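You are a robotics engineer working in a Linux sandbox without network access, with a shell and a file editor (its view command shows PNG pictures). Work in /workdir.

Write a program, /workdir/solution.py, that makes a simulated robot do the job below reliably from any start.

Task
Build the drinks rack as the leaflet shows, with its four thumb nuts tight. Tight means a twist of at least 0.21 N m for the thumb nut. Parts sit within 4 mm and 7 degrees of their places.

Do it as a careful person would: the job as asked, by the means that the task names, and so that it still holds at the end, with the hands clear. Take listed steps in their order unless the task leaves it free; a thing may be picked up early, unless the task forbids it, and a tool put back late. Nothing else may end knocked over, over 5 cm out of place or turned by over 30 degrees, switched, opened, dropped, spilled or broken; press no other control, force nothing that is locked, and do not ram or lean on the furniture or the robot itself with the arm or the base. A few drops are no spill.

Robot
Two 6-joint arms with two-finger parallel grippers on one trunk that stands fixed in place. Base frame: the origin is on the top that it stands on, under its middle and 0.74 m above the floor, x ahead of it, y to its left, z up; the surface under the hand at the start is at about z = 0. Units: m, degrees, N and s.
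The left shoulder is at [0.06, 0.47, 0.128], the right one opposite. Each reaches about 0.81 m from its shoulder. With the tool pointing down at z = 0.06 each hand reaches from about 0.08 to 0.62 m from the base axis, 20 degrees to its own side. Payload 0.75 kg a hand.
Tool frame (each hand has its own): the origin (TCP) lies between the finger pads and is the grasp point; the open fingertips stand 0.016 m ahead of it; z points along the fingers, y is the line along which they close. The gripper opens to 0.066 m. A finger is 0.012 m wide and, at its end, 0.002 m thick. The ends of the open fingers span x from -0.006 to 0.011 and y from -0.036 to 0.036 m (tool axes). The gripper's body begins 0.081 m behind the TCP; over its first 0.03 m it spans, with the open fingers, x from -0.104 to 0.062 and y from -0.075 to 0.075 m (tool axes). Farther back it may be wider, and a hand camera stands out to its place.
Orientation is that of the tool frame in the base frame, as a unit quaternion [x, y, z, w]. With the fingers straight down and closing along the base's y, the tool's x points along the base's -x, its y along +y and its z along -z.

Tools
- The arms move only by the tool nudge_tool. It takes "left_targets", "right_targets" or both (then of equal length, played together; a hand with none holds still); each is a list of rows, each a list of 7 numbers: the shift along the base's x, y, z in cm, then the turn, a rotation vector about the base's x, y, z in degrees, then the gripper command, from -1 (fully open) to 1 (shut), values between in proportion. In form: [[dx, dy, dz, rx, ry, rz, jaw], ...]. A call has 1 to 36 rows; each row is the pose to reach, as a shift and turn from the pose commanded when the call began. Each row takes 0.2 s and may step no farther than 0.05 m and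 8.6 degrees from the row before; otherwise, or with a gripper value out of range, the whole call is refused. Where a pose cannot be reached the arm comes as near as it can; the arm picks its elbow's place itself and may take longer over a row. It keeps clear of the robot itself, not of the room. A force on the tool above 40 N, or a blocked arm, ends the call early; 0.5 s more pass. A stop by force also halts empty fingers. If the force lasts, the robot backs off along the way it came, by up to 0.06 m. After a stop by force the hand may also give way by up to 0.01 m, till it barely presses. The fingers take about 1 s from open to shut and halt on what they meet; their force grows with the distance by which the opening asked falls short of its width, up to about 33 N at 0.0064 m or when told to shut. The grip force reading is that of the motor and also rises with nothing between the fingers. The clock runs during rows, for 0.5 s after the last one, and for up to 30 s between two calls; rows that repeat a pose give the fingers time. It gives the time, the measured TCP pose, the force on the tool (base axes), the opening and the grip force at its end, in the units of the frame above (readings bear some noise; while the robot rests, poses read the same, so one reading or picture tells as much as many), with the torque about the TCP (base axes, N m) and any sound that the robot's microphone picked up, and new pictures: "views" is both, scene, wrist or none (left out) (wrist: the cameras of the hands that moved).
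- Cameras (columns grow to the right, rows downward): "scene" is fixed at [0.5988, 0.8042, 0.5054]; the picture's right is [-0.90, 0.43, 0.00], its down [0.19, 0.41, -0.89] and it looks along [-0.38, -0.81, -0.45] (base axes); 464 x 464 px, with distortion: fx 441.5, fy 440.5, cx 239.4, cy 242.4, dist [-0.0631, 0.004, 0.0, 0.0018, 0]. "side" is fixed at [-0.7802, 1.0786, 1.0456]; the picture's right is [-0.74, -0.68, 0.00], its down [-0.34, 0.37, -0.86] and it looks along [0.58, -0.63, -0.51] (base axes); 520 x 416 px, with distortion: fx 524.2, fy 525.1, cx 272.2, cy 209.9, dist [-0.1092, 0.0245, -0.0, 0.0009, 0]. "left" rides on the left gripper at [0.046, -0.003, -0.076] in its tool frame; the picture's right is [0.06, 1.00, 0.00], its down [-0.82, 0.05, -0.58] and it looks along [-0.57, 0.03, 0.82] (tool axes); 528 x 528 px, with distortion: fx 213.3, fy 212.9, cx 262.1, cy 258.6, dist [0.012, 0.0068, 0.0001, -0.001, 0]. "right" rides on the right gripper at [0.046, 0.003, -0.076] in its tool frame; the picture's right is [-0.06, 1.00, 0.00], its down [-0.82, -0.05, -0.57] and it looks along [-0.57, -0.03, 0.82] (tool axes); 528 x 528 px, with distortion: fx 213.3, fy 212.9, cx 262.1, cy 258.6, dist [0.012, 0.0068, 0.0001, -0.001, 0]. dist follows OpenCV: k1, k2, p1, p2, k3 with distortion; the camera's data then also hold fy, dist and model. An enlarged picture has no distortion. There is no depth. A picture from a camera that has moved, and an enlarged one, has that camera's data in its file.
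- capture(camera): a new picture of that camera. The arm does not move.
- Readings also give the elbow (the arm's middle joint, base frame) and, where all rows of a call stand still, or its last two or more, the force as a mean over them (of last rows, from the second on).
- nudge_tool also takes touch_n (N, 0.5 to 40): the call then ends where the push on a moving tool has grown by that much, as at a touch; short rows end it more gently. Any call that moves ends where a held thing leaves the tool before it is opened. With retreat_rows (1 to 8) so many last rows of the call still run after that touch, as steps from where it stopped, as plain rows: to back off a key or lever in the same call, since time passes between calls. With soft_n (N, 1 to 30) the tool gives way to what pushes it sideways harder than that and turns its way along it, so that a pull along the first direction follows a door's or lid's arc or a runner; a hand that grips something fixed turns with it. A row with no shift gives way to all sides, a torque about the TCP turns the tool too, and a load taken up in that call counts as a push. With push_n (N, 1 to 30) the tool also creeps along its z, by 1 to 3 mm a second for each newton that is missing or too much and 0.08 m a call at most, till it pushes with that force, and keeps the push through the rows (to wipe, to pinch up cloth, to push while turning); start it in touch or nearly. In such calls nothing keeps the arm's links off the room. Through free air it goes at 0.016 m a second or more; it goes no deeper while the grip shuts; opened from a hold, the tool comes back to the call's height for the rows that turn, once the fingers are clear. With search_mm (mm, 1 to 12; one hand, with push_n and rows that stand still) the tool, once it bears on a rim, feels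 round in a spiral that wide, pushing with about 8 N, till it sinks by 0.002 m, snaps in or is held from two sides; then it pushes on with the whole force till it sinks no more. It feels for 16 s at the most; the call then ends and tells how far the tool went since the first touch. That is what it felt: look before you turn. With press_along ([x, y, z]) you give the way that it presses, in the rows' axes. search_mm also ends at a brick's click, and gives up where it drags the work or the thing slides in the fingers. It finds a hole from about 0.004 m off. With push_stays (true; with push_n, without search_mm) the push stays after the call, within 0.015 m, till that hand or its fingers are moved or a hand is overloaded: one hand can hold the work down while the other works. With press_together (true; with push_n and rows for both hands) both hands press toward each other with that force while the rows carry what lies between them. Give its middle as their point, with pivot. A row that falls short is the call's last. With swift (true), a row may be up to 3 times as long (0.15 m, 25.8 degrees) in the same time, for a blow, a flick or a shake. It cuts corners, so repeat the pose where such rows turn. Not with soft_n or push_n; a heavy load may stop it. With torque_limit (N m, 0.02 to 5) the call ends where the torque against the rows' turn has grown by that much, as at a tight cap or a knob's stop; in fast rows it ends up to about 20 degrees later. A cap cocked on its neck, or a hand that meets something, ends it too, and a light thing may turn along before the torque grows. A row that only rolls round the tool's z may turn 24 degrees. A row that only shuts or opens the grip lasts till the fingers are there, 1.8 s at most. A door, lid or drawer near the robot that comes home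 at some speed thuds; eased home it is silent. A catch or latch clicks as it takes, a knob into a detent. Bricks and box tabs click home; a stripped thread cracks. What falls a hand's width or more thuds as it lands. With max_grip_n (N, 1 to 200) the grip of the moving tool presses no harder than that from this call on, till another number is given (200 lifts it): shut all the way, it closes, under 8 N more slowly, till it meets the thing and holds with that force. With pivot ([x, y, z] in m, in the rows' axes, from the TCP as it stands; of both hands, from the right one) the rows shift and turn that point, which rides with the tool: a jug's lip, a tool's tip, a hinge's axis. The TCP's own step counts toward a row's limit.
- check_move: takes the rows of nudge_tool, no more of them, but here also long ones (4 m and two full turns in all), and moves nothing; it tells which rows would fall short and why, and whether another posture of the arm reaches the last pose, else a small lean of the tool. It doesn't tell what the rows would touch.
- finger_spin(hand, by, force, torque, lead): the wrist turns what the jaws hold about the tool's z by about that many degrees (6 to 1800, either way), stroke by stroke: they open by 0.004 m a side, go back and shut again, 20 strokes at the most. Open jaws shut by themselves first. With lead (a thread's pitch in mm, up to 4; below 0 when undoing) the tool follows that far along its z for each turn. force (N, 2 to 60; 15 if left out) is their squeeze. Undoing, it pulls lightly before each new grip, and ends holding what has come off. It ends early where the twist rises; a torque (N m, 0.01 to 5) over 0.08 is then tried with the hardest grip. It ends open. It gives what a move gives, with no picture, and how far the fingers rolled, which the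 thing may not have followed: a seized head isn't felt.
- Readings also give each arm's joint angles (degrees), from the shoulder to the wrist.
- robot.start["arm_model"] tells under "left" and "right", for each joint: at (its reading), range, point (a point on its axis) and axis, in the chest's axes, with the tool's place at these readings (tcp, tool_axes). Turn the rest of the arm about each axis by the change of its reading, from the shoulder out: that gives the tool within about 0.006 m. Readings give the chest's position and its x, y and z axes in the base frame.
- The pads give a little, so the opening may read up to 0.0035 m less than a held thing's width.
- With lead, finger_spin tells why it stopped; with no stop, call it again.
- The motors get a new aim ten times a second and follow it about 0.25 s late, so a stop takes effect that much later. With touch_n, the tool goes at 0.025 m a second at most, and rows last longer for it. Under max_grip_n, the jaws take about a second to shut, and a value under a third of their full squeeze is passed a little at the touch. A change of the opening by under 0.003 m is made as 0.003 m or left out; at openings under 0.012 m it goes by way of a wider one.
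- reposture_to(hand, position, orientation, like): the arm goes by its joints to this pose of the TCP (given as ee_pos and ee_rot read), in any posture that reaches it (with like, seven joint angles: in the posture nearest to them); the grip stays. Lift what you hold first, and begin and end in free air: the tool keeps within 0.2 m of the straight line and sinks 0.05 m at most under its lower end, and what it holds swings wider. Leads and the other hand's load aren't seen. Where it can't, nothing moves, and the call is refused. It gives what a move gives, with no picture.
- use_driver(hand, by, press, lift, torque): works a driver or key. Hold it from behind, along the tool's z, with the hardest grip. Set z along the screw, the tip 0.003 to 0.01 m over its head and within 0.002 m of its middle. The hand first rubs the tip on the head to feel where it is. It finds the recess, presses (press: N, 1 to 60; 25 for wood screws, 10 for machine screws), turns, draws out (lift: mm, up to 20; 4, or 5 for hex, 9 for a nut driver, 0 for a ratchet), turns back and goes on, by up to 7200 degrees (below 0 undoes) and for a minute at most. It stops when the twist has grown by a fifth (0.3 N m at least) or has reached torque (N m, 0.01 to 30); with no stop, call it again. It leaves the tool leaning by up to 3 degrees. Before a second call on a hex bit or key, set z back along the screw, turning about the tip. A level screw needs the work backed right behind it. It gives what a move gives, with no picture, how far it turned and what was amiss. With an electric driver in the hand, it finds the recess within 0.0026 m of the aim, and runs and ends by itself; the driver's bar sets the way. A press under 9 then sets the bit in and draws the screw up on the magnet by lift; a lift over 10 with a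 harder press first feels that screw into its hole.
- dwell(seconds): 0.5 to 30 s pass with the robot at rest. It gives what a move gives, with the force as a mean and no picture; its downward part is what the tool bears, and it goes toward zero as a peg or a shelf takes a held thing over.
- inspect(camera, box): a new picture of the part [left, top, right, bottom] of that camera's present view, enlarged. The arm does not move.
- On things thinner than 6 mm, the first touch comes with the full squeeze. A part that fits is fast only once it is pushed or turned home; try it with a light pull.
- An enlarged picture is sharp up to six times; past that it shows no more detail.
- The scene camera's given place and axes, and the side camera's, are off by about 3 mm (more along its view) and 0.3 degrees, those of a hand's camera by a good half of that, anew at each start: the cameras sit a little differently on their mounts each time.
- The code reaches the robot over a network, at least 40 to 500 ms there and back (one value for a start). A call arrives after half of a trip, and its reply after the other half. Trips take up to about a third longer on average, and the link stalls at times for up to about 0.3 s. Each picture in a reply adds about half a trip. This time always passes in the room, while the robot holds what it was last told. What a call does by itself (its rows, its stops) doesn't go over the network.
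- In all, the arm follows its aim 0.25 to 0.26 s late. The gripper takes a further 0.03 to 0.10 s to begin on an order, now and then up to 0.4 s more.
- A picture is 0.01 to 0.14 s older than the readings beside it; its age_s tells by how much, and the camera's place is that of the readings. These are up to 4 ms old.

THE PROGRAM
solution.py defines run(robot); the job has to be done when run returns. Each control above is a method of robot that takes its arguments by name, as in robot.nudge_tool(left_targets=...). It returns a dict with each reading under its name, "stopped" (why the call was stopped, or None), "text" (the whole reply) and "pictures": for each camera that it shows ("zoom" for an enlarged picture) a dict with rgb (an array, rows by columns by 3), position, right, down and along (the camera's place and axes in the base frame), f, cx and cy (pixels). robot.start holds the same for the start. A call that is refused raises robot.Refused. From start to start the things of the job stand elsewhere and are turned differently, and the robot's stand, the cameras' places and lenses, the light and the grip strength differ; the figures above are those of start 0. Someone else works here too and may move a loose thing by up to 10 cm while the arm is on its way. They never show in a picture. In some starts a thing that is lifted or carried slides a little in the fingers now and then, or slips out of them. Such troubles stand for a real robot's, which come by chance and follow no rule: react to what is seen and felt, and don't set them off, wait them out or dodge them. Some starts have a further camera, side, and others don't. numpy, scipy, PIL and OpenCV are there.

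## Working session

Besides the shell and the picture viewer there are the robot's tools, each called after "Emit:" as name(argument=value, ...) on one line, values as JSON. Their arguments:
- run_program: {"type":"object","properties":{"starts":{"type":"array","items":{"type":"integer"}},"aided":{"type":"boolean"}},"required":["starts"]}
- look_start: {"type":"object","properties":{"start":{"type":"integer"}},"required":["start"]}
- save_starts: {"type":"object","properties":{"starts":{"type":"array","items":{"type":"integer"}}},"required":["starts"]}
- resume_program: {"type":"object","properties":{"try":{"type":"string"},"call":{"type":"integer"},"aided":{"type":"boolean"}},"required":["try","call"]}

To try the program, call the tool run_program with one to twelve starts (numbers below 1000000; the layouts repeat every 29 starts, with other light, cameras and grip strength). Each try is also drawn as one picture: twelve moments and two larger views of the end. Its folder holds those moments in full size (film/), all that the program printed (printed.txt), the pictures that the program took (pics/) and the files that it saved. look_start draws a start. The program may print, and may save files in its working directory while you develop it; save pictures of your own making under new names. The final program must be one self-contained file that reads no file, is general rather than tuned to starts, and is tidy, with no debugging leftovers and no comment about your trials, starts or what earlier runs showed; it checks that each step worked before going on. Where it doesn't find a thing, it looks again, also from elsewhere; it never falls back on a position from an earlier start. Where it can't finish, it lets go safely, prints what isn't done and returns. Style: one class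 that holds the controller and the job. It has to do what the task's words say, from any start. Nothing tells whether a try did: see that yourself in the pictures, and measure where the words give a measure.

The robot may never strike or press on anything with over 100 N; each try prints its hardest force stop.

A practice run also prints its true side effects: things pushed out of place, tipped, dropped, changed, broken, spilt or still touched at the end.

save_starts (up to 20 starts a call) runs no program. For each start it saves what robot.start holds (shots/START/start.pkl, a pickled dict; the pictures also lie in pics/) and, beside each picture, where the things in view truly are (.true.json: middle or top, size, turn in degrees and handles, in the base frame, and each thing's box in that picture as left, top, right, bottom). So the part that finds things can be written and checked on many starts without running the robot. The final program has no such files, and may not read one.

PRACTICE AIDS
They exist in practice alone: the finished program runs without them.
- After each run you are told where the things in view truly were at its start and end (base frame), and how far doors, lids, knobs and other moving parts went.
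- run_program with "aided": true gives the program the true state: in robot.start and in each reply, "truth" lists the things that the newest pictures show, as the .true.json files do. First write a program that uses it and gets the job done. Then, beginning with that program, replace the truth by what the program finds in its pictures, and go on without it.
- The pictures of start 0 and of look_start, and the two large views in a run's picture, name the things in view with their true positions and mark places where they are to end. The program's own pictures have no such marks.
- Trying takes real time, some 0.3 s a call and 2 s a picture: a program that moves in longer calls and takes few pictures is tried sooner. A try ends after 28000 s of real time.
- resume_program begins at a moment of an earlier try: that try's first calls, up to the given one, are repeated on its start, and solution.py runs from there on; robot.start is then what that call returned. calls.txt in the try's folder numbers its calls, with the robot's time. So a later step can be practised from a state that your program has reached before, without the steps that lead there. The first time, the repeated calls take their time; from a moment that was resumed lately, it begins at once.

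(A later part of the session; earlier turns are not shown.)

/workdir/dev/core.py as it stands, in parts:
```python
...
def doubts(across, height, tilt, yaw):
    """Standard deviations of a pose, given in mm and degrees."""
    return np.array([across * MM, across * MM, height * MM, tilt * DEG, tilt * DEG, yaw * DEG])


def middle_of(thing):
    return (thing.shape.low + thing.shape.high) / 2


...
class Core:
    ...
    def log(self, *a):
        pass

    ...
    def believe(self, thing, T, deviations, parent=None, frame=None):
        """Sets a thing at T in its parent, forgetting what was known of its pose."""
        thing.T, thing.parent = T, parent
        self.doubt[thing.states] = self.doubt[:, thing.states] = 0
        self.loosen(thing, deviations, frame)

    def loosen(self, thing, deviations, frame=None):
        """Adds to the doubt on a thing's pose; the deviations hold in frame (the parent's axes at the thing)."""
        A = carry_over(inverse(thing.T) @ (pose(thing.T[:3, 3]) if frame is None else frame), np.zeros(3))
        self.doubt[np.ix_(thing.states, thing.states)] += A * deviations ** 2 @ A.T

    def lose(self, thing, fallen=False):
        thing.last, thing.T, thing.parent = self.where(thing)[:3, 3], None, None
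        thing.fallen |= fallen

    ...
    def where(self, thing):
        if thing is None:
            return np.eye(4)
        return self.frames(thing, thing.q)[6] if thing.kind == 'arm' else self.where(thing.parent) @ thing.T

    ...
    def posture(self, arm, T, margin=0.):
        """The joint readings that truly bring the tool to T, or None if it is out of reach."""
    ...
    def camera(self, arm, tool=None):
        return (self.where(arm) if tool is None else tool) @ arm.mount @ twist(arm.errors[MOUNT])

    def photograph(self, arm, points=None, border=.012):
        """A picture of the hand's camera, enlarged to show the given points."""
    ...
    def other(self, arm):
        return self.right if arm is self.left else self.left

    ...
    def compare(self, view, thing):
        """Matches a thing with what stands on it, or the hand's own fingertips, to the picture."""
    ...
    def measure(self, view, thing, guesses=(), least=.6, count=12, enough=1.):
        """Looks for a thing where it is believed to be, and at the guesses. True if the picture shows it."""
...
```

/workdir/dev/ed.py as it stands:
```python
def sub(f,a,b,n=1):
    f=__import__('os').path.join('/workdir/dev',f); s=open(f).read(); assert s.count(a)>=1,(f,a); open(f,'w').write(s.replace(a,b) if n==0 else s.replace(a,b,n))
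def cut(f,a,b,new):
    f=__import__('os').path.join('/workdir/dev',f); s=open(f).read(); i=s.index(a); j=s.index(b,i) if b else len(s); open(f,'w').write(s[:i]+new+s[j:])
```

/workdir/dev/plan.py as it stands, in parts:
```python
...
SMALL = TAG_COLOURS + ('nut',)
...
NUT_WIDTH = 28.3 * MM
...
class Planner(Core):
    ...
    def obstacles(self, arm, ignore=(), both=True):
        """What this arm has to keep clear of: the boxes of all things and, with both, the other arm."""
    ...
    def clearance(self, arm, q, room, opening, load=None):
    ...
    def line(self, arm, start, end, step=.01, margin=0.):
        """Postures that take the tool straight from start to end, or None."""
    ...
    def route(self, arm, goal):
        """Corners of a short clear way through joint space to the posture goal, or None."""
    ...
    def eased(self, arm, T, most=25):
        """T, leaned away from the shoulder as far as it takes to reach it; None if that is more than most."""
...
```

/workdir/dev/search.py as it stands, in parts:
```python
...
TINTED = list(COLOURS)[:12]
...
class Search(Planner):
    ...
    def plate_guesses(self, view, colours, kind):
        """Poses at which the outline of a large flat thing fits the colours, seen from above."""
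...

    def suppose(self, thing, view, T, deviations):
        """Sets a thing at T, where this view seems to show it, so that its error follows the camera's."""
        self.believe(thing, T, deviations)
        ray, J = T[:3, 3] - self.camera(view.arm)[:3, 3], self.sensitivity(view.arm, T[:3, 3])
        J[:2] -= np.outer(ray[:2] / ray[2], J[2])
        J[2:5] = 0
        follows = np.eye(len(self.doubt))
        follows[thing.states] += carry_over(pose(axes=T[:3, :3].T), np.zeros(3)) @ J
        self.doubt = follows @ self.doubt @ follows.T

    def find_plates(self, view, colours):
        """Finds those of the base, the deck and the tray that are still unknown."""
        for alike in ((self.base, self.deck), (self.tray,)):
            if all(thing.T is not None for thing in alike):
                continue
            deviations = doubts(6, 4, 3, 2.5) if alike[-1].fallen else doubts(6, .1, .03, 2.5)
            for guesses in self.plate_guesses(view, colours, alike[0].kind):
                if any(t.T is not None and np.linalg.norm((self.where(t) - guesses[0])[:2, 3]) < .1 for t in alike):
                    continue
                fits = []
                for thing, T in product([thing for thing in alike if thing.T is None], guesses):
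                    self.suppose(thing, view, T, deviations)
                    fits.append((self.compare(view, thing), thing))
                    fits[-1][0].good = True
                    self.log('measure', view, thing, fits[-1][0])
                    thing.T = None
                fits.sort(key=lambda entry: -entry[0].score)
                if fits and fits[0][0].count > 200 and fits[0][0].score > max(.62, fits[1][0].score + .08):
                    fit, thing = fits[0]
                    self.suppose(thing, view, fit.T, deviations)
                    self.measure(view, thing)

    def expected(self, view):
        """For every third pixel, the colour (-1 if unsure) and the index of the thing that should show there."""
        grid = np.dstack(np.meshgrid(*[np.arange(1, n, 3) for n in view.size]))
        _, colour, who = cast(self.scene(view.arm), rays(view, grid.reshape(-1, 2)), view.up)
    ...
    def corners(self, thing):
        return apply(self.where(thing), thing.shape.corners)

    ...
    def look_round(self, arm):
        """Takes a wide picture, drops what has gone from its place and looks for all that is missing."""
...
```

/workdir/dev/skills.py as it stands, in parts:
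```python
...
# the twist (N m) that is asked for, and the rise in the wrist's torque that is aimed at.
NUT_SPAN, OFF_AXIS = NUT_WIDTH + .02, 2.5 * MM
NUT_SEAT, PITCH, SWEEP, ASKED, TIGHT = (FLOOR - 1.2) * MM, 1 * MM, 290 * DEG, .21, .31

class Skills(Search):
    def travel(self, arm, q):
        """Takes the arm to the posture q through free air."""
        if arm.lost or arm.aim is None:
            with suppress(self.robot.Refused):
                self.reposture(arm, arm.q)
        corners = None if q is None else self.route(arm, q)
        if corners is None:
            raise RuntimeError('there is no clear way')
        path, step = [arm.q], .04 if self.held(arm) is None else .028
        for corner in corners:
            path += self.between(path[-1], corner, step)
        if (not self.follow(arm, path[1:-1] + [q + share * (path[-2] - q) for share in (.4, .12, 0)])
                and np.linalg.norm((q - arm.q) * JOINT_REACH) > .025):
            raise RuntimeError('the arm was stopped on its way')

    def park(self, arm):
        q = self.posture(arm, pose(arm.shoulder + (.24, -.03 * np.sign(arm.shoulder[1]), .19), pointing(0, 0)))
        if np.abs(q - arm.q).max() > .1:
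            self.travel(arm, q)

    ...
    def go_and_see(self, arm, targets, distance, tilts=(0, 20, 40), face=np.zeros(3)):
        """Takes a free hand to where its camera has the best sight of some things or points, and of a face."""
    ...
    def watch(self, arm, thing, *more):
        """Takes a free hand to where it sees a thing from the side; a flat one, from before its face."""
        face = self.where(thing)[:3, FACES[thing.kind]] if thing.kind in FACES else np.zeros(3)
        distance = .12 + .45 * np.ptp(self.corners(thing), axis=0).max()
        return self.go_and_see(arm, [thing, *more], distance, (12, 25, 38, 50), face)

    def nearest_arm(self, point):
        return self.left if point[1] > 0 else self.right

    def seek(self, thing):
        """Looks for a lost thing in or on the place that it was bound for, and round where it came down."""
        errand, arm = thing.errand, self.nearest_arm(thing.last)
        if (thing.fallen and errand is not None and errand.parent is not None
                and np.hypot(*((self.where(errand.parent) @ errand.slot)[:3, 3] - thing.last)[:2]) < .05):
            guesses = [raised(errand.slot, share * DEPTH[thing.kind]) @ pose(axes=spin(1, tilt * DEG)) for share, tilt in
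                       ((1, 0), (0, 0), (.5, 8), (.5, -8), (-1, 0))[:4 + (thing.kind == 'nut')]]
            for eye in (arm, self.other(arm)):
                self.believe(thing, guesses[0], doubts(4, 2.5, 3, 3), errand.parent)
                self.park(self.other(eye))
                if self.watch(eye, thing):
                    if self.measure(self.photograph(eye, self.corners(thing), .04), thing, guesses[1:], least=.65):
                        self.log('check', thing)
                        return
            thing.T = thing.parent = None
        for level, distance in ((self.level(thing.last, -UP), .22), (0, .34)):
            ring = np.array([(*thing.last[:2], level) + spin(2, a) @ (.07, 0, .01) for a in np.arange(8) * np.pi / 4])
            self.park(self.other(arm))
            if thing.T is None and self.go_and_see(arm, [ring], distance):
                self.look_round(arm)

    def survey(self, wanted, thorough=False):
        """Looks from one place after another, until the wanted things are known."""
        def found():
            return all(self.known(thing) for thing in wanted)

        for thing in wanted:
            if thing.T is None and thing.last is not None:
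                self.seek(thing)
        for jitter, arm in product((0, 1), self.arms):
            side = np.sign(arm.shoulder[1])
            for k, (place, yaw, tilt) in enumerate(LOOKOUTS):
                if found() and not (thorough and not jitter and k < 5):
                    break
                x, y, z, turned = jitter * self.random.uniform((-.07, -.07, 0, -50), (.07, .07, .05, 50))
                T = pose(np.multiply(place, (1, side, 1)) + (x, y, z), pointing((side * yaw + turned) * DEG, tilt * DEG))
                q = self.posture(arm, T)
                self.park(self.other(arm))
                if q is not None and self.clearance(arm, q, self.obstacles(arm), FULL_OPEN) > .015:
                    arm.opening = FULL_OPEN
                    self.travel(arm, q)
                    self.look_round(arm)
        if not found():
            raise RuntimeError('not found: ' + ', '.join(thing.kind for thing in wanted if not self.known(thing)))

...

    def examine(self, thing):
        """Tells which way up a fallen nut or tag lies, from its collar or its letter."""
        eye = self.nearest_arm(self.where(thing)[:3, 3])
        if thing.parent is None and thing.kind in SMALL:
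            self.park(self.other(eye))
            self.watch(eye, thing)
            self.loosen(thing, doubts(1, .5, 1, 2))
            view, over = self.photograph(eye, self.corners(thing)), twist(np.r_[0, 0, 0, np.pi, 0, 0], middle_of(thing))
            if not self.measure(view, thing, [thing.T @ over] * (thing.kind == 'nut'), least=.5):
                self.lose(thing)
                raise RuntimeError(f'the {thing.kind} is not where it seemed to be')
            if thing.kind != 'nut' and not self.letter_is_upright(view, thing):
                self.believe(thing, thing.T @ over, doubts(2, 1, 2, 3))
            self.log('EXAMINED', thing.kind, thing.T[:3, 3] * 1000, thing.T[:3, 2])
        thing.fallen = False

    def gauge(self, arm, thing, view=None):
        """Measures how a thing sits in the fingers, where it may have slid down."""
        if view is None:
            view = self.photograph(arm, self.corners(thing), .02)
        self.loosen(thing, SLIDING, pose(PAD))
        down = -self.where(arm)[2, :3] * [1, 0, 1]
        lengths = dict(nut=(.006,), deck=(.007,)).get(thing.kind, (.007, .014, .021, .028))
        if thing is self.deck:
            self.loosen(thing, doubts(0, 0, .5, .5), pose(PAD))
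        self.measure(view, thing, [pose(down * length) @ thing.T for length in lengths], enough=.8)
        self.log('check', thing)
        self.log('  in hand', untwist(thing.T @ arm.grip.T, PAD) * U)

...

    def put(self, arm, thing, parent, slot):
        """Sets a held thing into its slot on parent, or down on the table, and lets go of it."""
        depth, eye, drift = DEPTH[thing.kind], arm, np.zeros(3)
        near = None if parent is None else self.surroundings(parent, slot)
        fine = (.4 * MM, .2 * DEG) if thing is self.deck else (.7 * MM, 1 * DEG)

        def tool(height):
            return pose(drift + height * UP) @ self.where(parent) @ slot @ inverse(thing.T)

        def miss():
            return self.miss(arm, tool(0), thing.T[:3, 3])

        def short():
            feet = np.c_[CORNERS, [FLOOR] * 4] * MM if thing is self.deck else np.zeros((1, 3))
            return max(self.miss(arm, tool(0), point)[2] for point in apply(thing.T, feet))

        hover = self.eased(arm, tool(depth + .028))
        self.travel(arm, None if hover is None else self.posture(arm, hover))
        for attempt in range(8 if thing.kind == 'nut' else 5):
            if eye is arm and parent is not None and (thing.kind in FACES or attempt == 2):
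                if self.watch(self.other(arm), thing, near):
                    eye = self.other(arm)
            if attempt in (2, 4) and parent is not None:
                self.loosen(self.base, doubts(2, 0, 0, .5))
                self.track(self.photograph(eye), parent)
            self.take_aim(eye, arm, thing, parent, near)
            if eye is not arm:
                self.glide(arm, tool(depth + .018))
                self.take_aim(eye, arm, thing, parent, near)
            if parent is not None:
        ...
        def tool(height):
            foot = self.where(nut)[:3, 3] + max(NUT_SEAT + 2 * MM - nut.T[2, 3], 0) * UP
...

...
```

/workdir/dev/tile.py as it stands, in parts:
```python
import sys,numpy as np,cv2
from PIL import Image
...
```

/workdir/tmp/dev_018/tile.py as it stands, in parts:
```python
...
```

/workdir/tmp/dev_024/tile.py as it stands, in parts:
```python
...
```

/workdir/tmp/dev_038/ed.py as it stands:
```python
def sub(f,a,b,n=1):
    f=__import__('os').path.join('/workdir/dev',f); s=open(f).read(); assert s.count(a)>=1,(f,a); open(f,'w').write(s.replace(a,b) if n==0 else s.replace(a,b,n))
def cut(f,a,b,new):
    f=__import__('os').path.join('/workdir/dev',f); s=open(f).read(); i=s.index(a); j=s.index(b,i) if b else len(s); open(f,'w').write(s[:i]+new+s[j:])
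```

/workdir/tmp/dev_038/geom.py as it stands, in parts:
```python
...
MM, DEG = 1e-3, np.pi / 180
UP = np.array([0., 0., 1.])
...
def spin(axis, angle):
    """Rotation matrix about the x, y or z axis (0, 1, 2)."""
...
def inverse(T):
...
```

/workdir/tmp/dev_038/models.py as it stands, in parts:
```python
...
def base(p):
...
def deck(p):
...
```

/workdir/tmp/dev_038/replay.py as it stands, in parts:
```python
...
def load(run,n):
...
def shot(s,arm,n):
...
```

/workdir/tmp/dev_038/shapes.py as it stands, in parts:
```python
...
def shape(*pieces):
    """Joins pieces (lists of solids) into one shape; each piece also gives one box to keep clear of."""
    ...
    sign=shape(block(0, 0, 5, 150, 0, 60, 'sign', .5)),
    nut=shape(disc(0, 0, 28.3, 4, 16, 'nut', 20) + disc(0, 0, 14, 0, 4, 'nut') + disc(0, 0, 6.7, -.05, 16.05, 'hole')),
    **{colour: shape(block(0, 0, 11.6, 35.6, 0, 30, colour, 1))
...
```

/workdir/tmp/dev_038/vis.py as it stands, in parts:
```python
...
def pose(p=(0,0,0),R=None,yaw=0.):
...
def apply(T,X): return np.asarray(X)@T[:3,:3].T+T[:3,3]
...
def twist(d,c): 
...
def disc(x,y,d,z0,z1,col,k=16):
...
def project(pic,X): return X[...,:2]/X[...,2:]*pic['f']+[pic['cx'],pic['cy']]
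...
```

```bash
cd /workdir; python3 dev/tile.py 3 440 runs/039_start16/state_nut_66.png runs/039_start16/fit029.jpg runs/039_start16/fit030.jpg runs/039_start16/fit037.jpg runs/039_start16/fit048.jpg runs/039_start16/fit049.jpg; grep -c TROUBLE runs/039_start5/out.txt runs/039_start6/out.txt; grep TROUBLE runs/039_start5/out.txt runs/039_start6/out.txt; ls runs/039_start16/pics | tail -30
```

```text
runs/039_start5/out.txt:0
runs/039_start6/out.txt:0
111_zoom.json
111_zoom.png
114_zoom.json
114_zoom.png
115_zoom.json
115_zoom.png
117_zoom.json
117_zoom.png
119_zoom.json
119_zoom.png
128_zoom.json
128_zoom.png
131_zoom.json
131_zoom.png
133_zoom.json
133_zoom.png
136_zoom.json
136_zoom.png
149_zoom.json
149_zoom.png
153_zoom.json
153_zoom.png
159_zoom.json
159_zoom.png
160_zoom.json
160_zoom.png
163_zoom.json
163_zoom.png
166_zoom.json
166_zoom.png
```

View /workdir/tmp/t.png

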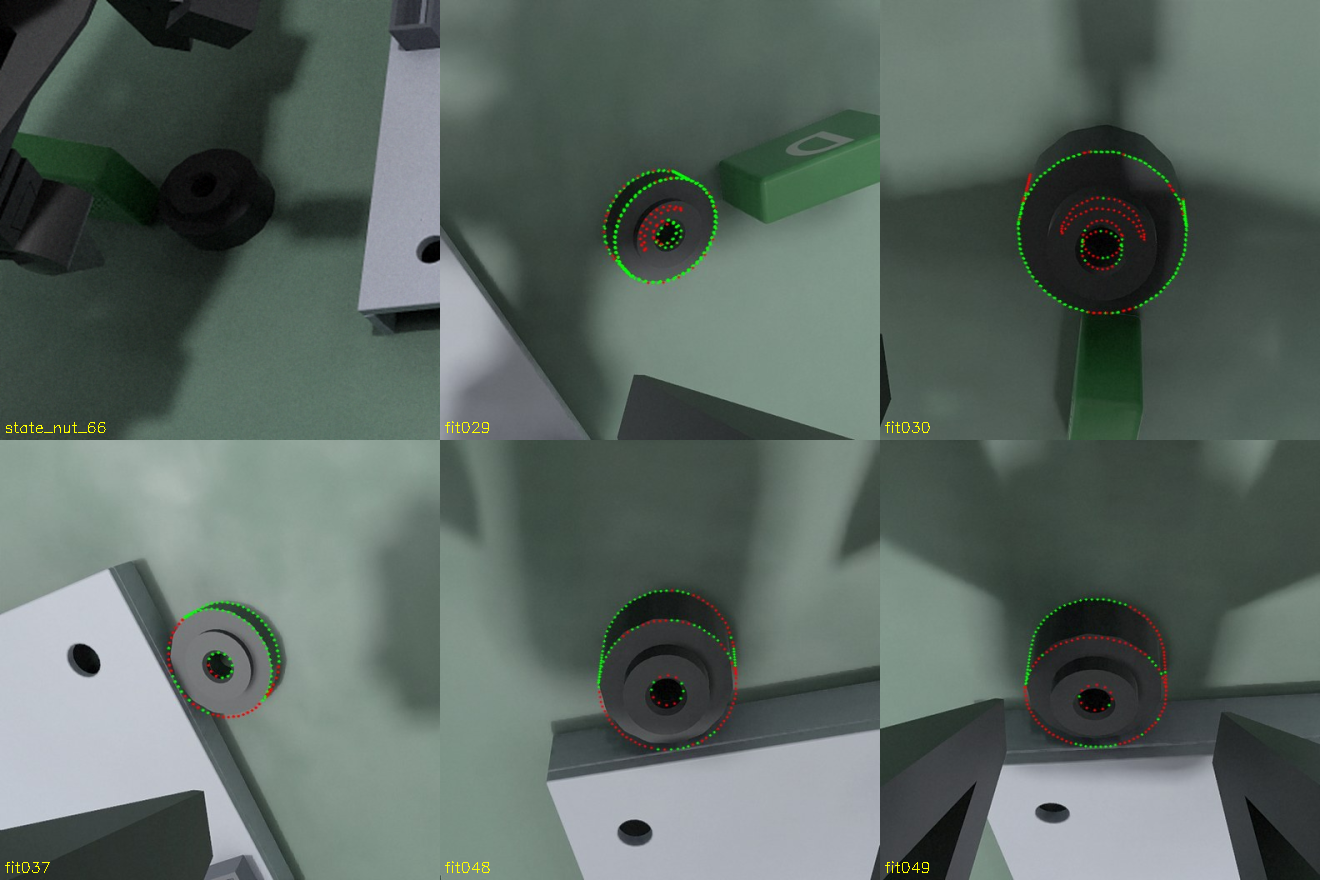

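```bash
cd /workdir; cat dev/replay.py; sed -n 60,70p runs/039_start16/calls.txt; ls runs/039_start16/pics | head -100 | tr '\n' ' '
```

```text
"""Offline helpers: a restored state with saved pictures."""
import os; os.environ['OMP_NUM_THREADS']='1'
from devlog import *
import json,sys
class Rb:
    Refused=KeyError; start={}
    def inspect(s,camera,box): return dict(pictures=dict(zoom=s.pic))
    def check_move(s,**k): return dict(text='')
class X(Log,Job):
    save_fits=False
    def say(s,*a): print(*a)
def load(run,n):
    r=Rb(); s=resumed(X,r,f'/workdir/runs/{run}/state{n}.pkl'); s.run=run; s.rb=r; return s
def shot(s,arm,n):
    D=f'/workdir/runs/{s.run}/'; calls=[int(l.split()[0]) for l in open(D+'calls.txt') if l.split()[-1]=='inspect']
    b=D+'pics/'+sorted((f[:-5] for f in os.listdir(D+'pics') if f.endswith('zoom.json')),key=lambda f:int(f.split('_')[0]))[calls.index(n)]
    p=json.load(open(b+'.json')); p['rgb']=np.array(Image.open(b+'.png').convert('RGB')); s.rb.pic=p
    return s.photograph(arm)
60 103.7 s nudge_tool
61 103.8 s inspect
62 107.9 s nudge_tool
63 108.1 s inspect
64 109.1 s inspect
65 115.4 s nudge_tool
66 115.6 s inspect
67 116.0 s inspect
68 119.1 s nudge_tool
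69 119.2 s inspect
70 121.3 s nudge_tool
000_left.json 000_left.png 000_right.json 000_right.png 000_scene.json 000_scene.png 000_side.json 000_side.png 006_zoom.json 006_zoom.png 007_zoom.json 007_zoom.png 010_zoom.json 010_zoom.png 012_zoom.json 012_zoom.png 014_zoom.json 014_zoom.png 015_zoom.json 015_zoom.png 016_zoom.json 016_zoom.png 017_zoom.json 017_zoom.png 018_zoom.json 018_zoom.png 021_zoom.json 021_zoom.png 022_zoom.json 022_zoom.png 023_zoom.json 023_zoom.png 025_zoom.json 025_zoom.png 027_zoom.json 027_zoom.png 028_zoom.json 028_zoom.png 033_zoom.json 033_zoom.png 034_zoom.json 034_zoom.png 035_zoom.json 035_zoom.png 039_zoom.json 039_zoom.png 040_zoom.json 040_zoom.png 043_zoom.json 043_zoom.png 045_zoom.json 045_zoom.png 048_zoom.json 048_zoom.png 050_zoom.json 050_zoom.png 053_zoom.json 053_zoom.png 055_zoom.json 055_zoom.png 069_zoom.json 069_zoom.png 076_zoom.json 076_zoom.png 078_zoom.json 078_zoom.png 079_zoom.json 079_zoom.png 082_zoom.json 082_zoom.png 083_zoom.json 083_zoom.png 085_zoom.json 085_zoom.png 087_zoom.json 087_zoom.png 097_zoom.json 097_zoom.png 106_zoom.json 106_zoom.png 108_zoom.json 108_zoom.png 109_zoom.json 109_zoom.png 110_zoom.json 110_zoom.png 111_zoom.json 111_zoom.png 114_zoom.json 114_zoom.png 115_zoom.json 115_zoom.png 117_zoom.json 117_zoom.png 119_zoom.json 119_zoom.png 128_zoom.json 128_zoom.png 131_zoom.json 131_zoom.png 
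```

```bash
cd /workdir/dev; cat > /tmp/a.py <<'E'
import sys; sys.path.insert(0,'/workdir/dev')
from replay import *
for st,call,at in ((67,66,(.2483,.3633)),(133,136,(.2338,.328)),(133,138,(.2338,.328))):
  for w,h in product((16,17,18,19),(3,4,5)):
    s=load('039_start16',st); s.say=lambda *a:None
    nut=min([t for t in s.things if t.kind=='nut'],key=lambda t:np.linalg.norm(t.T[:2,3]-at))
    nut.shape=shape(disc(0, 0, 28.3, h, 16, 'nut', 20) + disc(0, 0, w, 0, h, 'nut') + disc(0, 0, 6.7, -.05, 16.05, 'hole'))
    s.believe(nut,pose((*at,.016),spin(0,np.pi)),doubts(3,2,1,2)); v=shot(s,s.left,call)
    f=s.compare(v,nut); print(call,w,h,round(f.score,2),f.count,f.step*U)
E
python3 /tmp/a.py
```

```text
66 16 3 0.66 197 [ 0.04 -1.21  1.11 -0.23  0.16 -0.2 ]
66 16 4 0.57 199 [ 0.03 -0.56  0.58 -0.35  0.26 -0.07]
66 16 5 0.6 248 [ 0.01  0.22 -0.19 -0.17  0.28 -0.06]
66 17 3 0.73 196 [ 0.04 -1.24  1.18 -0.56  0.15 -0.35]
66 17 4 0.65 199 [ 0.03 -0.53  0.53 -0.27  0.32 -0.3 ]
66 17 5 0.65 248 [ 0.02  0.23 -0.23 -0.2   0.31 -0.27]
66 18 3 0.74 196 [ 0.04 -1.2   1.07  0.    0.24 -0.1 ]
66 18 4 0.72 200 [ 0.03 -0.59  0.64 -0.62  0.35 -0.12]
66 18 5 0.67 251 [ 0.02  0.2  -0.18 -0.4   0.22  0.01]
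66 19 3 0.71 205 [ 0.04 -1.22  1.14 -0.41  0.17 -0.1 ]
66 19 4 0.6 207 [ 0.03 -0.54  0.54 -0.29  0.28 -0.11]
66 19 5 0.69 258 [ 0.02  0.2  -0.15 -0.23  0.32 -0.08]
136 16 3 0.68 135 [ 2.26 -0.79  2.71 -0.6  -0.34  0.26]
136 16 4 0.61 135 [ 2.24 -0.12  2.42 -0.53 -0.48  0.28]
136 16 5 0.6 138 [ 2.24  0.77  1.75 -0.52 -0.37  0.37]
136 17 3 0.78 136 [ 2.28 -0.75  2.57 -0.65  0.2  -0.16]
136 17 4 0.62 138 [ 2.22 -0.73  2.79 -1.33 -0.4   0.18]
136 17 5 0.59 139 [ 2.22  0.69  1.87 -0.54 -0.17  0.25]
136 18 3 0.84 136 [ 2.27 -0.78  2.66 -0.35 -0.23  0.34]
136 18 4 0.84 139 [ 2.24 -0.22  2.52 -0.67 -0.04 -0.07]
136 18 5 0.71 142 [ 2.22  0.56  2.1  -0.97 -0.63  0.4 ]
136 19 3 0.74 143 [ 2.28 -0.83  2.84 -0.51 -0.43  0.17]
136 19 4 0.72 141 [ 2.3   0.39  1.6   0.46 -0.67  0.68]
136 19 5 0.74 184 [ 2.28  0.84  1.47 -0.41 -0.73  0.42]
138 16 3 0.63 140 [ 2.08 -0.88  3.05 -0.57 -0.39  0.08]
138 16 4 0.48 141 [ 2.07 -0.09  2.53 -0.16 -0.16 -0.05]
138 16 5 0.56 188 [ 2.15  1.    1.27 -0.08 -0.51  0.37]
138 17 3 0.71 140 [ 2.17 -0.69  2.3   0.16 -0.53  0.37]
138 17 4 0.56 144 [ 2.05 -0.9   3.3   0.41 -0.06 -0.09]
138 17 5 0.51 151 [ 2.16  1.    1.31 -0.19  0.12 -0.05]
138 18 3 0.67 143 [ 2.08 -0.9   3.13 -0.42  0.36 -0.29]
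138 18 4 0.68 148 [ 2.06 -0.16  2.64 -0.15  0.12 -0.28]
138 18 5 0.64 151 [ 2.09  0.87  1.63 -0.31  0.08  0.01]
138 19 3 0.61 148 [ 2.12 -0.74  2.72 -0.13 -0.5   0.11]
138 19 4 0.58 158 [ 2.19  0.6   1.33 -0.23 -0.25  0.25]
138 19 5 0.61 160 [ 2.12  1.05  1.6  -1.12 -0.1  -0.2 ]
```

```bash
cd /workdir/dev; cat > /tmp/e.py <<'E'
import sys; sys.path.insert(0,'/workdir/dev')
from ed import *
sub('/workdir/dev/shapes.py',"disc(0, 0, 14, 0, 4, 'nut')","disc(0, 0, 18, 0, 4, 'nut')")
cut('/workdir/dev/skills.py',"    def examine(self, thing):","    def gauge(self",'''    def collar_is_down(self, view, nut):
        """Whether the picture bears out the nut's collar at the believed end better than at the other."""
        believed, merits = nut.T, []
        for nut.T in (believed @ NUT_OVER, believed):
            fit = self.compare(view, nut)
            merits.append(fit.count * (fit.score - .3))
        self.log('  collar', merits)
        return merits[1] > merits[0]

    def examine(self, thing):
        """Tells which way up a fallen nut or tag lies, from its collar or its letter."""
        eye, is_nut = self.nearest_arm(self.where(thing)[:3, 3]), thing.kind == 'nut'
        if thing.parent is None and thing.kind in SMALL:
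            self.park(self.other(eye))
            self.watch(eye, thing)
            self.loosen(thing, doubts(1, 2 if is_nut else .5, 1, 2))
            view = self.photograph(eye, self.corners(thing))
            over = NUT_OVER if is_nut else twist(np.r_[0, 0, 0, np.pi, 0, 0], middle_of(thing))
            if not self.measure(view, thing, least=.45):
                self.lose(thing)
                raise RuntimeError(f'the {thing.kind} is not where it seemed to be')
            if not (self.collar_is_down if is_nut else self.letter_is_upright)(view, thing):
                self.believe(thing, thing.T @ over, doubts(2, 1, 2, 3))
            self.log('EXAMINED', thing.kind, thing.T[:3, 3] * 1000, thing.T[:3, 2])
        thing.fallen = False

''')
sub('/workdir/dev/skills.py',"NUT_SPAN, OFF_AXIS = NUT_WIDTH + .02, 2.5 * MM\n","NUT_SPAN, OFF_AXIS, NUT_OVER = NUT_WIDTH + .02, 2.5 * MM, pose(.02 * UP, spin(0, np.pi))\n")
E
python3 /tmp/e.py; cat > /tmp/a.py <<'E'
import sys; sys.path.insert(0,'/workdir/dev')
from replay import *
for st,call,at,arm in ((67,66,(.2483,.3633),'left'),(133,136,(.2338,.328),'left'),(133,138,(.2338,.328),'left'),(40,42,(.1676,.066),'right'),(40,44,(.1676,.066),'right')):
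  for T in (pose((*at,.016),spin(0,np.pi)),pose((*at,0))):
    s=load('039_start16',st)
    nut=min([t for t in s.things if t.kind=='nut'],key=lambda t:np.linalg.norm(t.T[:2,3]-at))
    s.believe(nut,T,doubts(3,2,1,2)); v=shot(s,getattr(s,arm),call)
    s.measure(v,nut,least=.45); d=s.collar_is_down(v,nut); print(call,'up' if (T[2,2]>0)==d else 'inverted', (nut.T if d else nut.T@NUT_OVER)[:3,3]*1000)
E
python3 /tmp/a.py
```

```text
  pic31 left nut score 0.71 n 200 surprise 0.8 [ 0.03 -0.59  0.64 -0.62  0.35 -0.12] 
  collar [np.float64(72.9), np.float64(87.10000000000001)]
66 inverted [248.32 363.26  15.18]
  pic31 left nut score 0.77 n 146 surprise 2.2 [ 0.07 -3.38  3.07 -0.09  0.28 -0.39] 
  collar [np.float64(83.5), np.float64(68.89999999999999)]
66 inverted [248.3  363.24  15.72]
  pic48 left nut score 0.84 n 139 surprise 1.3 [ 2.24 -0.22  2.52 -0.67 -0.04 -0.07] 
  collar [np.float64(49.60000000000001), np.float64(74.69999999999999)]
136 inverted [235.11 326.37  14.41]
  pic48 left nut score 0.78 n 143 surprise 3.3 [ 2.28 -3.41  5.21 -1.3  -0.7   0.43] 
  collar [np.float64(74.69999999999999), np.float64(51.60000000000001)]
136 inverted [235.12 326.29  14.48]
  pic48 left nut score 0.68 n 148 surprise 1.2 [ 2.06 -0.16  2.64 -0.15  0.12 -0.28] 
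  collar [np.float64(34.0), np.float64(55.300000000000004)]
138 inverted [235.17 326.35  14.45]
  pic48 left nut score 0.50 n 150 surprise 3.4 [ 2.44 -1.    0.66 -3.33 -0.    0.3 ] 
  collar [np.float64(56.1), np.float64(30.60000000000001)]
138 inverted [235.43 328.92  18.73]
  pic25 right nut score 0.57 n 187 surprise 1.5 [ 5.33  2.64  0.4  -0.33 -0.11 -0.03] 
  collar [np.float64(78.60000000000001), np.float64(55.7)]
42 up [165.95  67.56  -2.45]
  pic25 right nut score 0.82 n 148 surprise 1.4 [ 5.24 -0.49  2.47 -0.14  0.11 -0.2 ] 
  collar [np.float64(51.9), np.float64(72.8)]
42 up [165.89  67.54  -1.44]
  pic25 right nut score 0.55 n 196 surprise 1.5 [ 4.78  2.84  1.11 -0.56  0.84 -0.37] 
  collar [np.float64(74.60000000000001), np.float64(46.89999999999999)]
44 up [166.15  67.76  -2.64]
  pic25 right nut score 0.80 n 148 surprise 1.7 [ 4.69 -0.4   3.25 -0.48  1.13 -0.62] 
  collar [np.float64(46.89999999999999), np.float64(73.6)]
44 up [166.11  67.66  -1.73]
```

```bash
cd /workdir; cat dev/slides.py; cd dev; python3 slides.py 2>&1 | tail -70 | cut -c1-220; ls ../runs | tr '\n' ' '
```

```text
import re,sys,glob,numpy as np
for d in sys.argv[1:]:
    ev=[];kind=None;n=0;carry=0
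    for l in open(d+'/out.txt'):
        m=re.match(r'\s*([\d.]+) #(\d+)\s+(.*)',l)
        if not m: continue
        t=float(m[1]); r=m[3]
        if r.startswith('PLAN'): kind=r.split()[1]; tilt=r.split()[4]
        if r.startswith('gripped'): t0=t; last=np.zeros(6); n+=1; k=0
        if r.startswith('in hand [') and r.count('[')==1:
            v=np.array(re.search(r'\[([^\]]*)\]',r)[1].split(),float); k+=1
            if np.linalg.norm((v-last)[:3])>5: ev.append(f'{kind}#{n} t={t0:.0f}+{t-t0:.0f} look{k} {np.round((v-last)[[0,2,4]],0)}')
            last=v
        if 'left the tool' in r: ev.append(f'{kind}#{n} t={t0:.0f}+{t-t0:.0f} OUT')
    print(d,n,'grips:','; '.join(ev))
003_start1 004_start0 005_start0 006_start0 007_start0 008_start0 009_start0 010_start0 010_start10 010_start3 011_start0 011_start5 012_start0 013_start0 013_start2 014_start0 015_start0 016_start0 016_start1 016_start10 016_start11 016_start2 016_start3 016_start4 016_start5 016_start6 016_start7 016_start8 016_start9 017_start0 017_start3 017_start7 017_start9 018_start0 018_start3 018_start7 018_start9 019_start3 020_start3 021_start3 022_start3 023_start3 024_start3 025_start0 025_start1 025_start10 025_start11 025_start12 025_start13 025_start14 025_start2 025_start4 025_start6 025_start8 025_start9 026_start9 027_start0 028_start0 029_start0 030_start0 030_start11 030_start16 030_start2 030_start22 030_start5 030_start6 030_start9 031_start16 032_start6 033_start6 034_start16 034_start6 035_start16 035_start6 036_start16 036_start6 037_start16 037_start6 038_start16 038_start6 039_start16 039_start5 039_start6 
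```

```bash
cd /workdir; python3 dev/slides.py runs/025_* runs/030_* runs/034_* 2>&1 | cut -c1-420; cat dev/brief.sh
```

```text
runs/025_start0 19 grips: post#7 t=327+3 look1 [ 8. 27.  0.]; post#8 t=369+3 look1 [ 0. 10.  0.]
runs/025_start1 14 grips: nut#11 t=590+261 OUT
runs/025_start10 13 grips: 
runs/025_start11 1 grips: 
runs/025_start12 13 grips: divider#5 t=254+9 look1 [-3.  4. -7.]; deck#10 t=490+16 look2 [-1.  7.  0.]
runs/025_start13 14 grips: nut#11 t=600+193 OUT; nut#12 t=852+265 OUT; nut#12 t=852+281 OUT; nut#12 t=852+304 OUT; nut#12 t=852+326 OUT; nut#14 t=1292+265 OUT; nut#14 t=1292+287 OUT; nut#14 t=1292+309 OUT; nut#14 t=1292+333 OUT
runs/025_start14 11 grips: 
runs/025_start2 11 grips: post#9 t=552+4 look1 [-1. -5. -0.]
runs/025_start4 12 grips: deck#10 t=480+17 look2 [-1.  7. -1.]; nut#11 t=541+4 OUT
runs/025_start6 12 grips: deck#10 t=547+3 OUT; nut#12 t=664+325 OUT; nut#12 t=664+352 OUT; nut#12 t=664+378 OUT; nut#12 t=664+442 OUT; nut#12 t=664+470 OUT
runs/025_start8 11 grips: green#1 t=106+2 look1 [ 0.  9. -0.]; divider#4 t=222+19 look1 [ 1.  5. -1.]; nut#11 t=620+252 OUT
runs/025_start9 10 grips: post#6 t=314+28 look3 [15. 13. -0.]; post#8 t=406+10 look2 [-2.  6.  1.]; post#8 t=406+24 look3 [ 2. -5. -1.]; deck#10 t=490+12 OUT
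runs/030_start0 18 grips: deck#11 t=544+5 OUT; nut#18 t=1488+8 OUT
runs/030_start11 26 grips: 
runs/030_start16 13 grips: post#10 t=512+3 look1 [-1. 13.  0.]
runs/030_start2 24 grips: 
runs/030_start22 22 grips: 
runs/030_start5 23 grips: divider#4 t=203+19 look1 [0. 5. 0.]; divider#5 t=270+15 look1 [-1. 10.  0.]
runs/030_start6 22 grips: 
runs/030_start9 24 grips: blue#2 t=142+3 look1 [-2. -7. -0.]
runs/034_start16 23 grips: 
runs/034_start6 22 grips: sign#18 t=2314+30 look3 [1. 6. 1.]
#!/bin/bash
grep -E "PLAN|GONE|placed|REPLY|Error|TROUBLE|SCREW|in hand False" $1/out.txt | grep -v "None \['[a-z]* joints allow[^']*'\]$" | cut -c1-${2:-170}
```

```bash
cd /workdir/dev; mkdir -p ../tmp/dev_039 && cp *.py ../tmp/dev_039/; cat > /tmp/e.py <<'E'
import sys; sys.path.insert(0,'/workdir/dev')
from ed import *
S='/workdir/dev/search.py'; K='/workdir/dev/skills.py'
sub(S,"    def suppose(self, thing, view, T, deviations):",'''    def tumbled_guesses(self, view, colours):
        """Poses, at any height and lean, at which the outline of the fallen deck fits the colours."""
        plate, (low, high) = TINTED.index('plate'), self.deck.shape.boxes[0]
        expected = cv2.resize(self.expected(view)[0], tuple(view.size.tolist()), interpolation=cv2.INTER_NEAREST)
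        cases = [(expected < 0) | (colours == TINTED.index('nut')), colours != plate, expected == plate]
        gains = np.pad([np.select(cases, [0, -1, .6], 1), np.select(cases, [0, 1, .2], -1)], ((0, 0), (1, 1), (1, 1)))
        grid = np.array(list(product(np.linspace(-1, 1, 7), np.linspace(-1, 1, 13))))
        rim = grid[np.abs(grid).max(1) == 1]
        points = np.r_[grid * (high[:2] - .006), rim * (high[:2] + .008), rim * (high[:2] + .025)]
        outer, to_camera = np.uint8(np.arange(len(points)) >= len(grid)), inverse(self.camera(view.arm))
        lowest, highest = np.array([(*self.deck.last[:2] - .2, 0, -.8, -.8, 0), (*self.deck.last[:2] + .2, .17, .8, .8, 4)])
        for _ in range(4):
            samples = self.random.uniform(lowest, highest, (6000, 6))
            for spread in .1 * .75 ** np.arange(12):
                axes = (Rotation.from_rotvec(samples[:, 3:] * [1, 1, 0]) * Rotation.from_rotvec(samples[:, 3:] * UP)).as_matrix()
                places = samples[:, :3] + np.outer(high[2] + np.abs(axes[:, 2, :2]) @ high[:2], UP)
                pixels = project(view, apply(to_camera, points @ axes[:, :, :2].transpose(0, 2, 1) + places[:, None]))
                columns, rows = np.clip(pixels + 1.5, 0, view.size + 1).astype(int).transpose(2, 0, 1)
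                scores = gains[outer, rows, columns].mean(1)
                best = np.argsort(-scores)[:60]
                samples = np.repeat(samples[best], 30, 0)
                samples = np.clip(samples + self.random.normal(size=samples.shape) * spread * (.3, .3, .3, 2, 2, 2),
                                  lowest, highest)
            self.log('  tumbled', scores[best[0]], places[best[0]] * 1000, axes[best[0], :, 2])
            if scores[best[0]] > .35:
                yield [pose(places[best[0]], axes[best[0]] @ spin(2, half)) @ pose(-high[2] * UP) for half in (0, np.pi)]

    def suppose(self, thing, view, T, deviations):''')
cut(S,"            deviations = doubts(6, 4, 3, 2.5) if alike[-1].fallen","                fits = []\n",'''            deviations, finds = doubts(6, .1, .03, 2.5), self.plate_guesses(view, colours, alike[0].kind)
            if alike[-1].fallen:
                deviations, finds = doubts(6, 8, 4, 2.5), self.tumbled_guesses(view, colours)
            for guesses in finds:
                if any(t.T is not None and np.linalg.norm((self.where(t) - guesses[0])[:3, 3]) < (.04 if t is self.base else .1)
                       for t in alike):
                    continue
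''')
sub(S,"""                    self.suppose(thing, view, fit.T, deviations)
                    self.measure(view, thing)

    def expected""","""                    self.suppose(thing, view, fit.T, deviations)
                    self.measure(view, thing)
                    if all(t.T is not None for t in alike):
                        break

    def expected""")
cut(K,"        for level, distance in ((self.level(thing.last, -UP), .22)","    def survey",'''        radius, views = .07, ((self.level(thing.last, -UP), .22), (0, .34))
        if thing is self.deck:
            radius, views = .17, ((.1, .34), (0, .44))
        for level, distance in views:
            ring = np.array([(*thing.last[:2], level) + spin(2, a) @ (radius, 0, .01) for a in np.arange(8) * np.pi / 4])
            self.park(self.other(arm))
            if thing.T is None and self.go_and_see(arm, [ring], distance):
                self.look_round(arm)

''')
sub(K,"    def put(self, arm, thing, parent, slot):",'''    def slide_over_posts(self, arm, hover):
        """Brings the deck over the posts end on, so that it would come down face up if it were to fall."""
        along = self.base.T[:3, 1]
        offset = along @ (self.where(arm) - hover)[:3, 3]
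        gate = pose(np.sign(offset) * .33 * along) @ hover
        path = self.line(arm, gate, hover, .028, DEG) if abs(offset) > .2 else None
        room, load = self.obstacles(arm), self.load(arm)
        if path is not None and all(self.clearance(arm, q, room, arm.width, load) > .008 for q in path):
            self.travel(arm, path[0])
            self.travel(arm, path[-1], path[1:])

    def put(self, arm, thing, parent, slot):''')
sub(K,"""        hover = self.eased(arm, tool(depth + .028))
        self.travel(arm, None if hover is None else self.posture(arm, hover))
""","""        hover = self.eased(arm, tool(depth + .028))
        if hover is None:
            raise RuntimeError('a place is out of reach')
        corners = self.end_on(arm, hover) if thing is self.deck and parent is not None else None
        self.travel(arm, self.posture(arm, hover), corners)
""")
cut(K,"    def slide_over_posts","    def put(self",'''    def end_on(self, arm, hover):
        """A way that brings the deck lengthwise over the posts, where a fall would leave it face up; or None."""
        along = self.base.T[:3, 1]
        offset = along @ (self.where(arm) - hover)[:3, 3]
        path = self.line(arm, pose(np.sign(offset) * .35 * along) @ hover, hover, .025) if abs(offset) > .2 else None
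        room, load = self.obstacles(arm), self.load(arm)
        if path is None or any(self.clearance(arm, q, room, arm.width, load) < .006 for q in path):
            return None
        corners = self.route(arm, path[0])
        self.log('END ON', corners is not None)
        return corners and corners + path[1:]

''')
sub(K,'''    def travel(self, arm, q):
        """Takes the arm to the posture q through free air."""''','''    def travel(self, arm, q, corners=None):
        """Takes the arm to the posture q through free air, by the given corners or by a way that it finds."""''')
sub(K,"        corners = None if q is None else self.route(arm, q)\n","        if corners is None and q is not None:\n            corners = self.route(arm, q)\n")
E
python3 /tmp/e.py; cat sim.py | head -80; grep -n "def find_plates" -A32 search.py
```

```text
"""Ideal kinematic stand-in, for smoke tests."""
import os; os.environ['OMP_NUM_THREADS']='1'
import sys,pickle,traceback
from devlog import *
import fake, job
from job import *
STIFFNESS*=100000
class Sim:
    class Refused(Exception): pass
    def __init__(s,k,nuts=((.23,.39),(.34,.42),(.15,.15),(.61,.23))):
        s.start=pickle.load(open(f'/workdir/shots/{k}/start.pkl','rb')); s.w=w=Planner(); w.wake_up(s); w.furnish()
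        fake.populate(w,[t for t in fake.truth(k) if 'nut' not in t['name']])
        for p in nuts: w.new_thing('nut',pose((*p,0)))
        s.cmd={a.name:w.where(a) for a in w.arms}; s.t=0; s.hook=None
    def reply(s,stopped=None,text=''):
        r=dict(time_s=s.t,stopped=stopped,text=text)
        for a in s.w.arms:
            T=s.w.where(a); n=a.name
            r|={n+'_ee_pos':T[:3,3].tolist(),n+'_ee_rot':Rotation.from_matrix(T[:3,:3]).as_quat().tolist(),n+'_gripper_width':a.width,n+'_finger_force':0.,n+'_ft_force':[0,0,0],n+'_ft_torque':[0,0,0]}
        return r
    def goto(s,a,T):
        q=joints_for(pose(-a.shoulder)@T); s.cmd[a.name]=T
        if q is None: return False
        a.q=q; return True
    def jaw(s,a,width):
        w=s.w; th=w.held(a); T=w.where(a)
        if th is not None and width>a.width+.001:
            P=w.where(th); th.parent=None
            if P[2,2]>.98:
                z=min((0,.008,.018,.153,.171,.177),key=lambda z:abs(z-P[2,3])); P=pose((P[0,3],P[1,3],z),spin(2,np.arctan2(P[1,0],P[0,0])))
            th.T=P; th=None
        if th is None:
            if width<a.width:
                for t in w.things[::-1]:
                    if t.kind in DEPTH:
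                        R=inverse(w.where(t))@T; p=apply(R,PAD)
                        for lo,hi in t.shape.boxes:
                            e=abs(R[:3,1])@(hi-lo) if t.kind!='nut' else .0283
                            if (p>lo-.003).all() and (p<hi+.003).all() and width<e<a.width+.002 and abs(R[:3,1]).max()>(.95 if t.kind!='nut' else 0):
                                t.T=inverse(T)@w.where(t); t.parent=a; a.width=e-.0011; return
            a.width=width
    def nudge_tool(s,views,left_targets=None,right_targets=None,**k):
        a=s.w.left if left_targets else s.w.right; rows=left_targets or right_targets; T0=s.cmd[a.name]; ok=True
        assert len(rows)<=36
        if 'torque_limit' in k:
            s.n=getattr(s,'n',0)+1
            if s.n%4==3 or k['torque_limit']>.2: s.cmd[a.name]=s.w.where(a); return s.reply('torque')
        for r in rows:
            ok&=s.goto(a,pose(T0[:3,3]+np.array(r[:3])/100,turn(np.array(r[3:6])*DEG)@T0[:3,:3])); s.jaw(a,.033*(1-r[6])); s.t+=.2
            if s.hook and s.hook(a): return s.reply('left the tool')
        return s.reply(text='' if ok else 'out of reach')
    def reposture_to(s,hand,position,orientation,like):
        s.goto(getattr(s.w,hand),pose(position,Rotation.from_quat(orientation).as_matrix())); return s.reply()
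    def dwell(s,seconds): return s.reply()
    def check_move(s,**k):
        assert len(list(k.values())[0])<=36
        return dict(text='')
    def finger_spin(s,hand,**k):
        a=getattr(s.w,hand); th=s.w.held(a)
        if th is not None: s.goto(a,raised(s.w.where(a),.171-s.w.where(th)[2,3]))
        s.jaw(a,.037); return s.reply(text='the twist rose to 0.30 N m')
    def inspect(s,camera,box):
        w=s.w; a=getattr(w,camera); k=528/(box[2]-box[0]); f=a.lens.f*k; c=(a.lens.centre+.5-box[:2])*k-.5; C=w.camera(a)
        n=352; u=(np.dstack(np.meshgrid(np.arange(n),np.arange(n))).reshape(-1,2)+.5)*528/n-.5
        d,col,who=cast(w.scene(a),rays(Record(f=f,centre=c),u),C[2,:3]); col[np.isnan(col[:,0])]=40; col[who<0]=140
        return dict(pictures=dict(zoom=dict(rgb=cv2.resize(col.reshape(n,n,3).astype(np.uint8),(528,528)),position=C[:3,3],right=C[:3,0],down=C[:3,1],along=C[:3,2],f=f,cx=c[0],cy=c[1])))
class X(Log,Job):
    save_fits=False
def make(k,**kw):
    os.makedirs(f'/workdir/tmp/sim{k}',exist_ok=True); os.chdir(f'/workdir/tmp/sim{k}'); r=Sim(k,**kw); s=X(Spy(r))
    for a in s.arms: a.trail*=0
    return r,s
if __name__=='__main__':
    r,s=make(int(sys.argv[1])); t0=time.time()
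    s.build()
    print(time.time()-t0)
101:    def find_plates(self, view, colours):
102-        """Finds those of the base, the deck and the tray that are still unknown."""
103-        for alike in ((self.base, self.deck), (self.tray,)):
104-            if all(thing.T is not None for thing in alike):
105-                continue
106-            deviations, finds = doubts(6, .1, .03, 2.5), self.plate_guesses(view, colours, alike[0].kind)
107-            if alike[-1].fallen:
108-                deviations, finds = doubts(6, 8, 4, 2.5), self.tumbled_guesses(view, colours)
109-            for guesses in finds:
110-                if any(t.T is not None and np.linalg.norm((self.where(t) - guesses[0])[:3, 3]) < (.04 if t is self.base else .1)
111-                       for t in alike):
112-                    continue
113-                fits = []
114-                for thing, T in product([thing for thing in alike if thing.T is None], guesses):
115-                    self.suppose(thing, view, T, deviations)
116-                    fits.append((self.compare(view, thing), thing))
117-                    fits[-1][0].good = True
118-                    self.log('measure', view, thing, fits[-1][0])
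119-                    thing.T = None
120-                fits.sort(key=lambda entry: -entry[0].score)
121-                if fits and fits[0][0].count > 200 and fits[0][0].score > max(.62, fits[1][0].score + .08):
122-                    fit, thing = fits[0]
123-                    self.suppose(thing, view, fit.T, deviations)
124-                    self.measure(view, thing)
125-                    if all(t.T is not None for t in alike):
126-                        break
127-
128-    def expected(self, view):
129-        """For every third pixel, the colour (-1 if unsure) and the index of the thing that should show there."""
130-        grid = np.dstack(np.meshgrid(*[np.arange(1, n, 3) for n in view.size]))
131-        _, colour, who = cast(self.scene(view.arm), rays(view, grid.reshape(-1, 2)), view.up)
132-        names = np.where(np.isnan(colour[:, 0]), -1, nearest_colour(tint(colour)))
133-        return names.reshape(grid.shape[:2]), who.reshape(grid.shape[:2])
```

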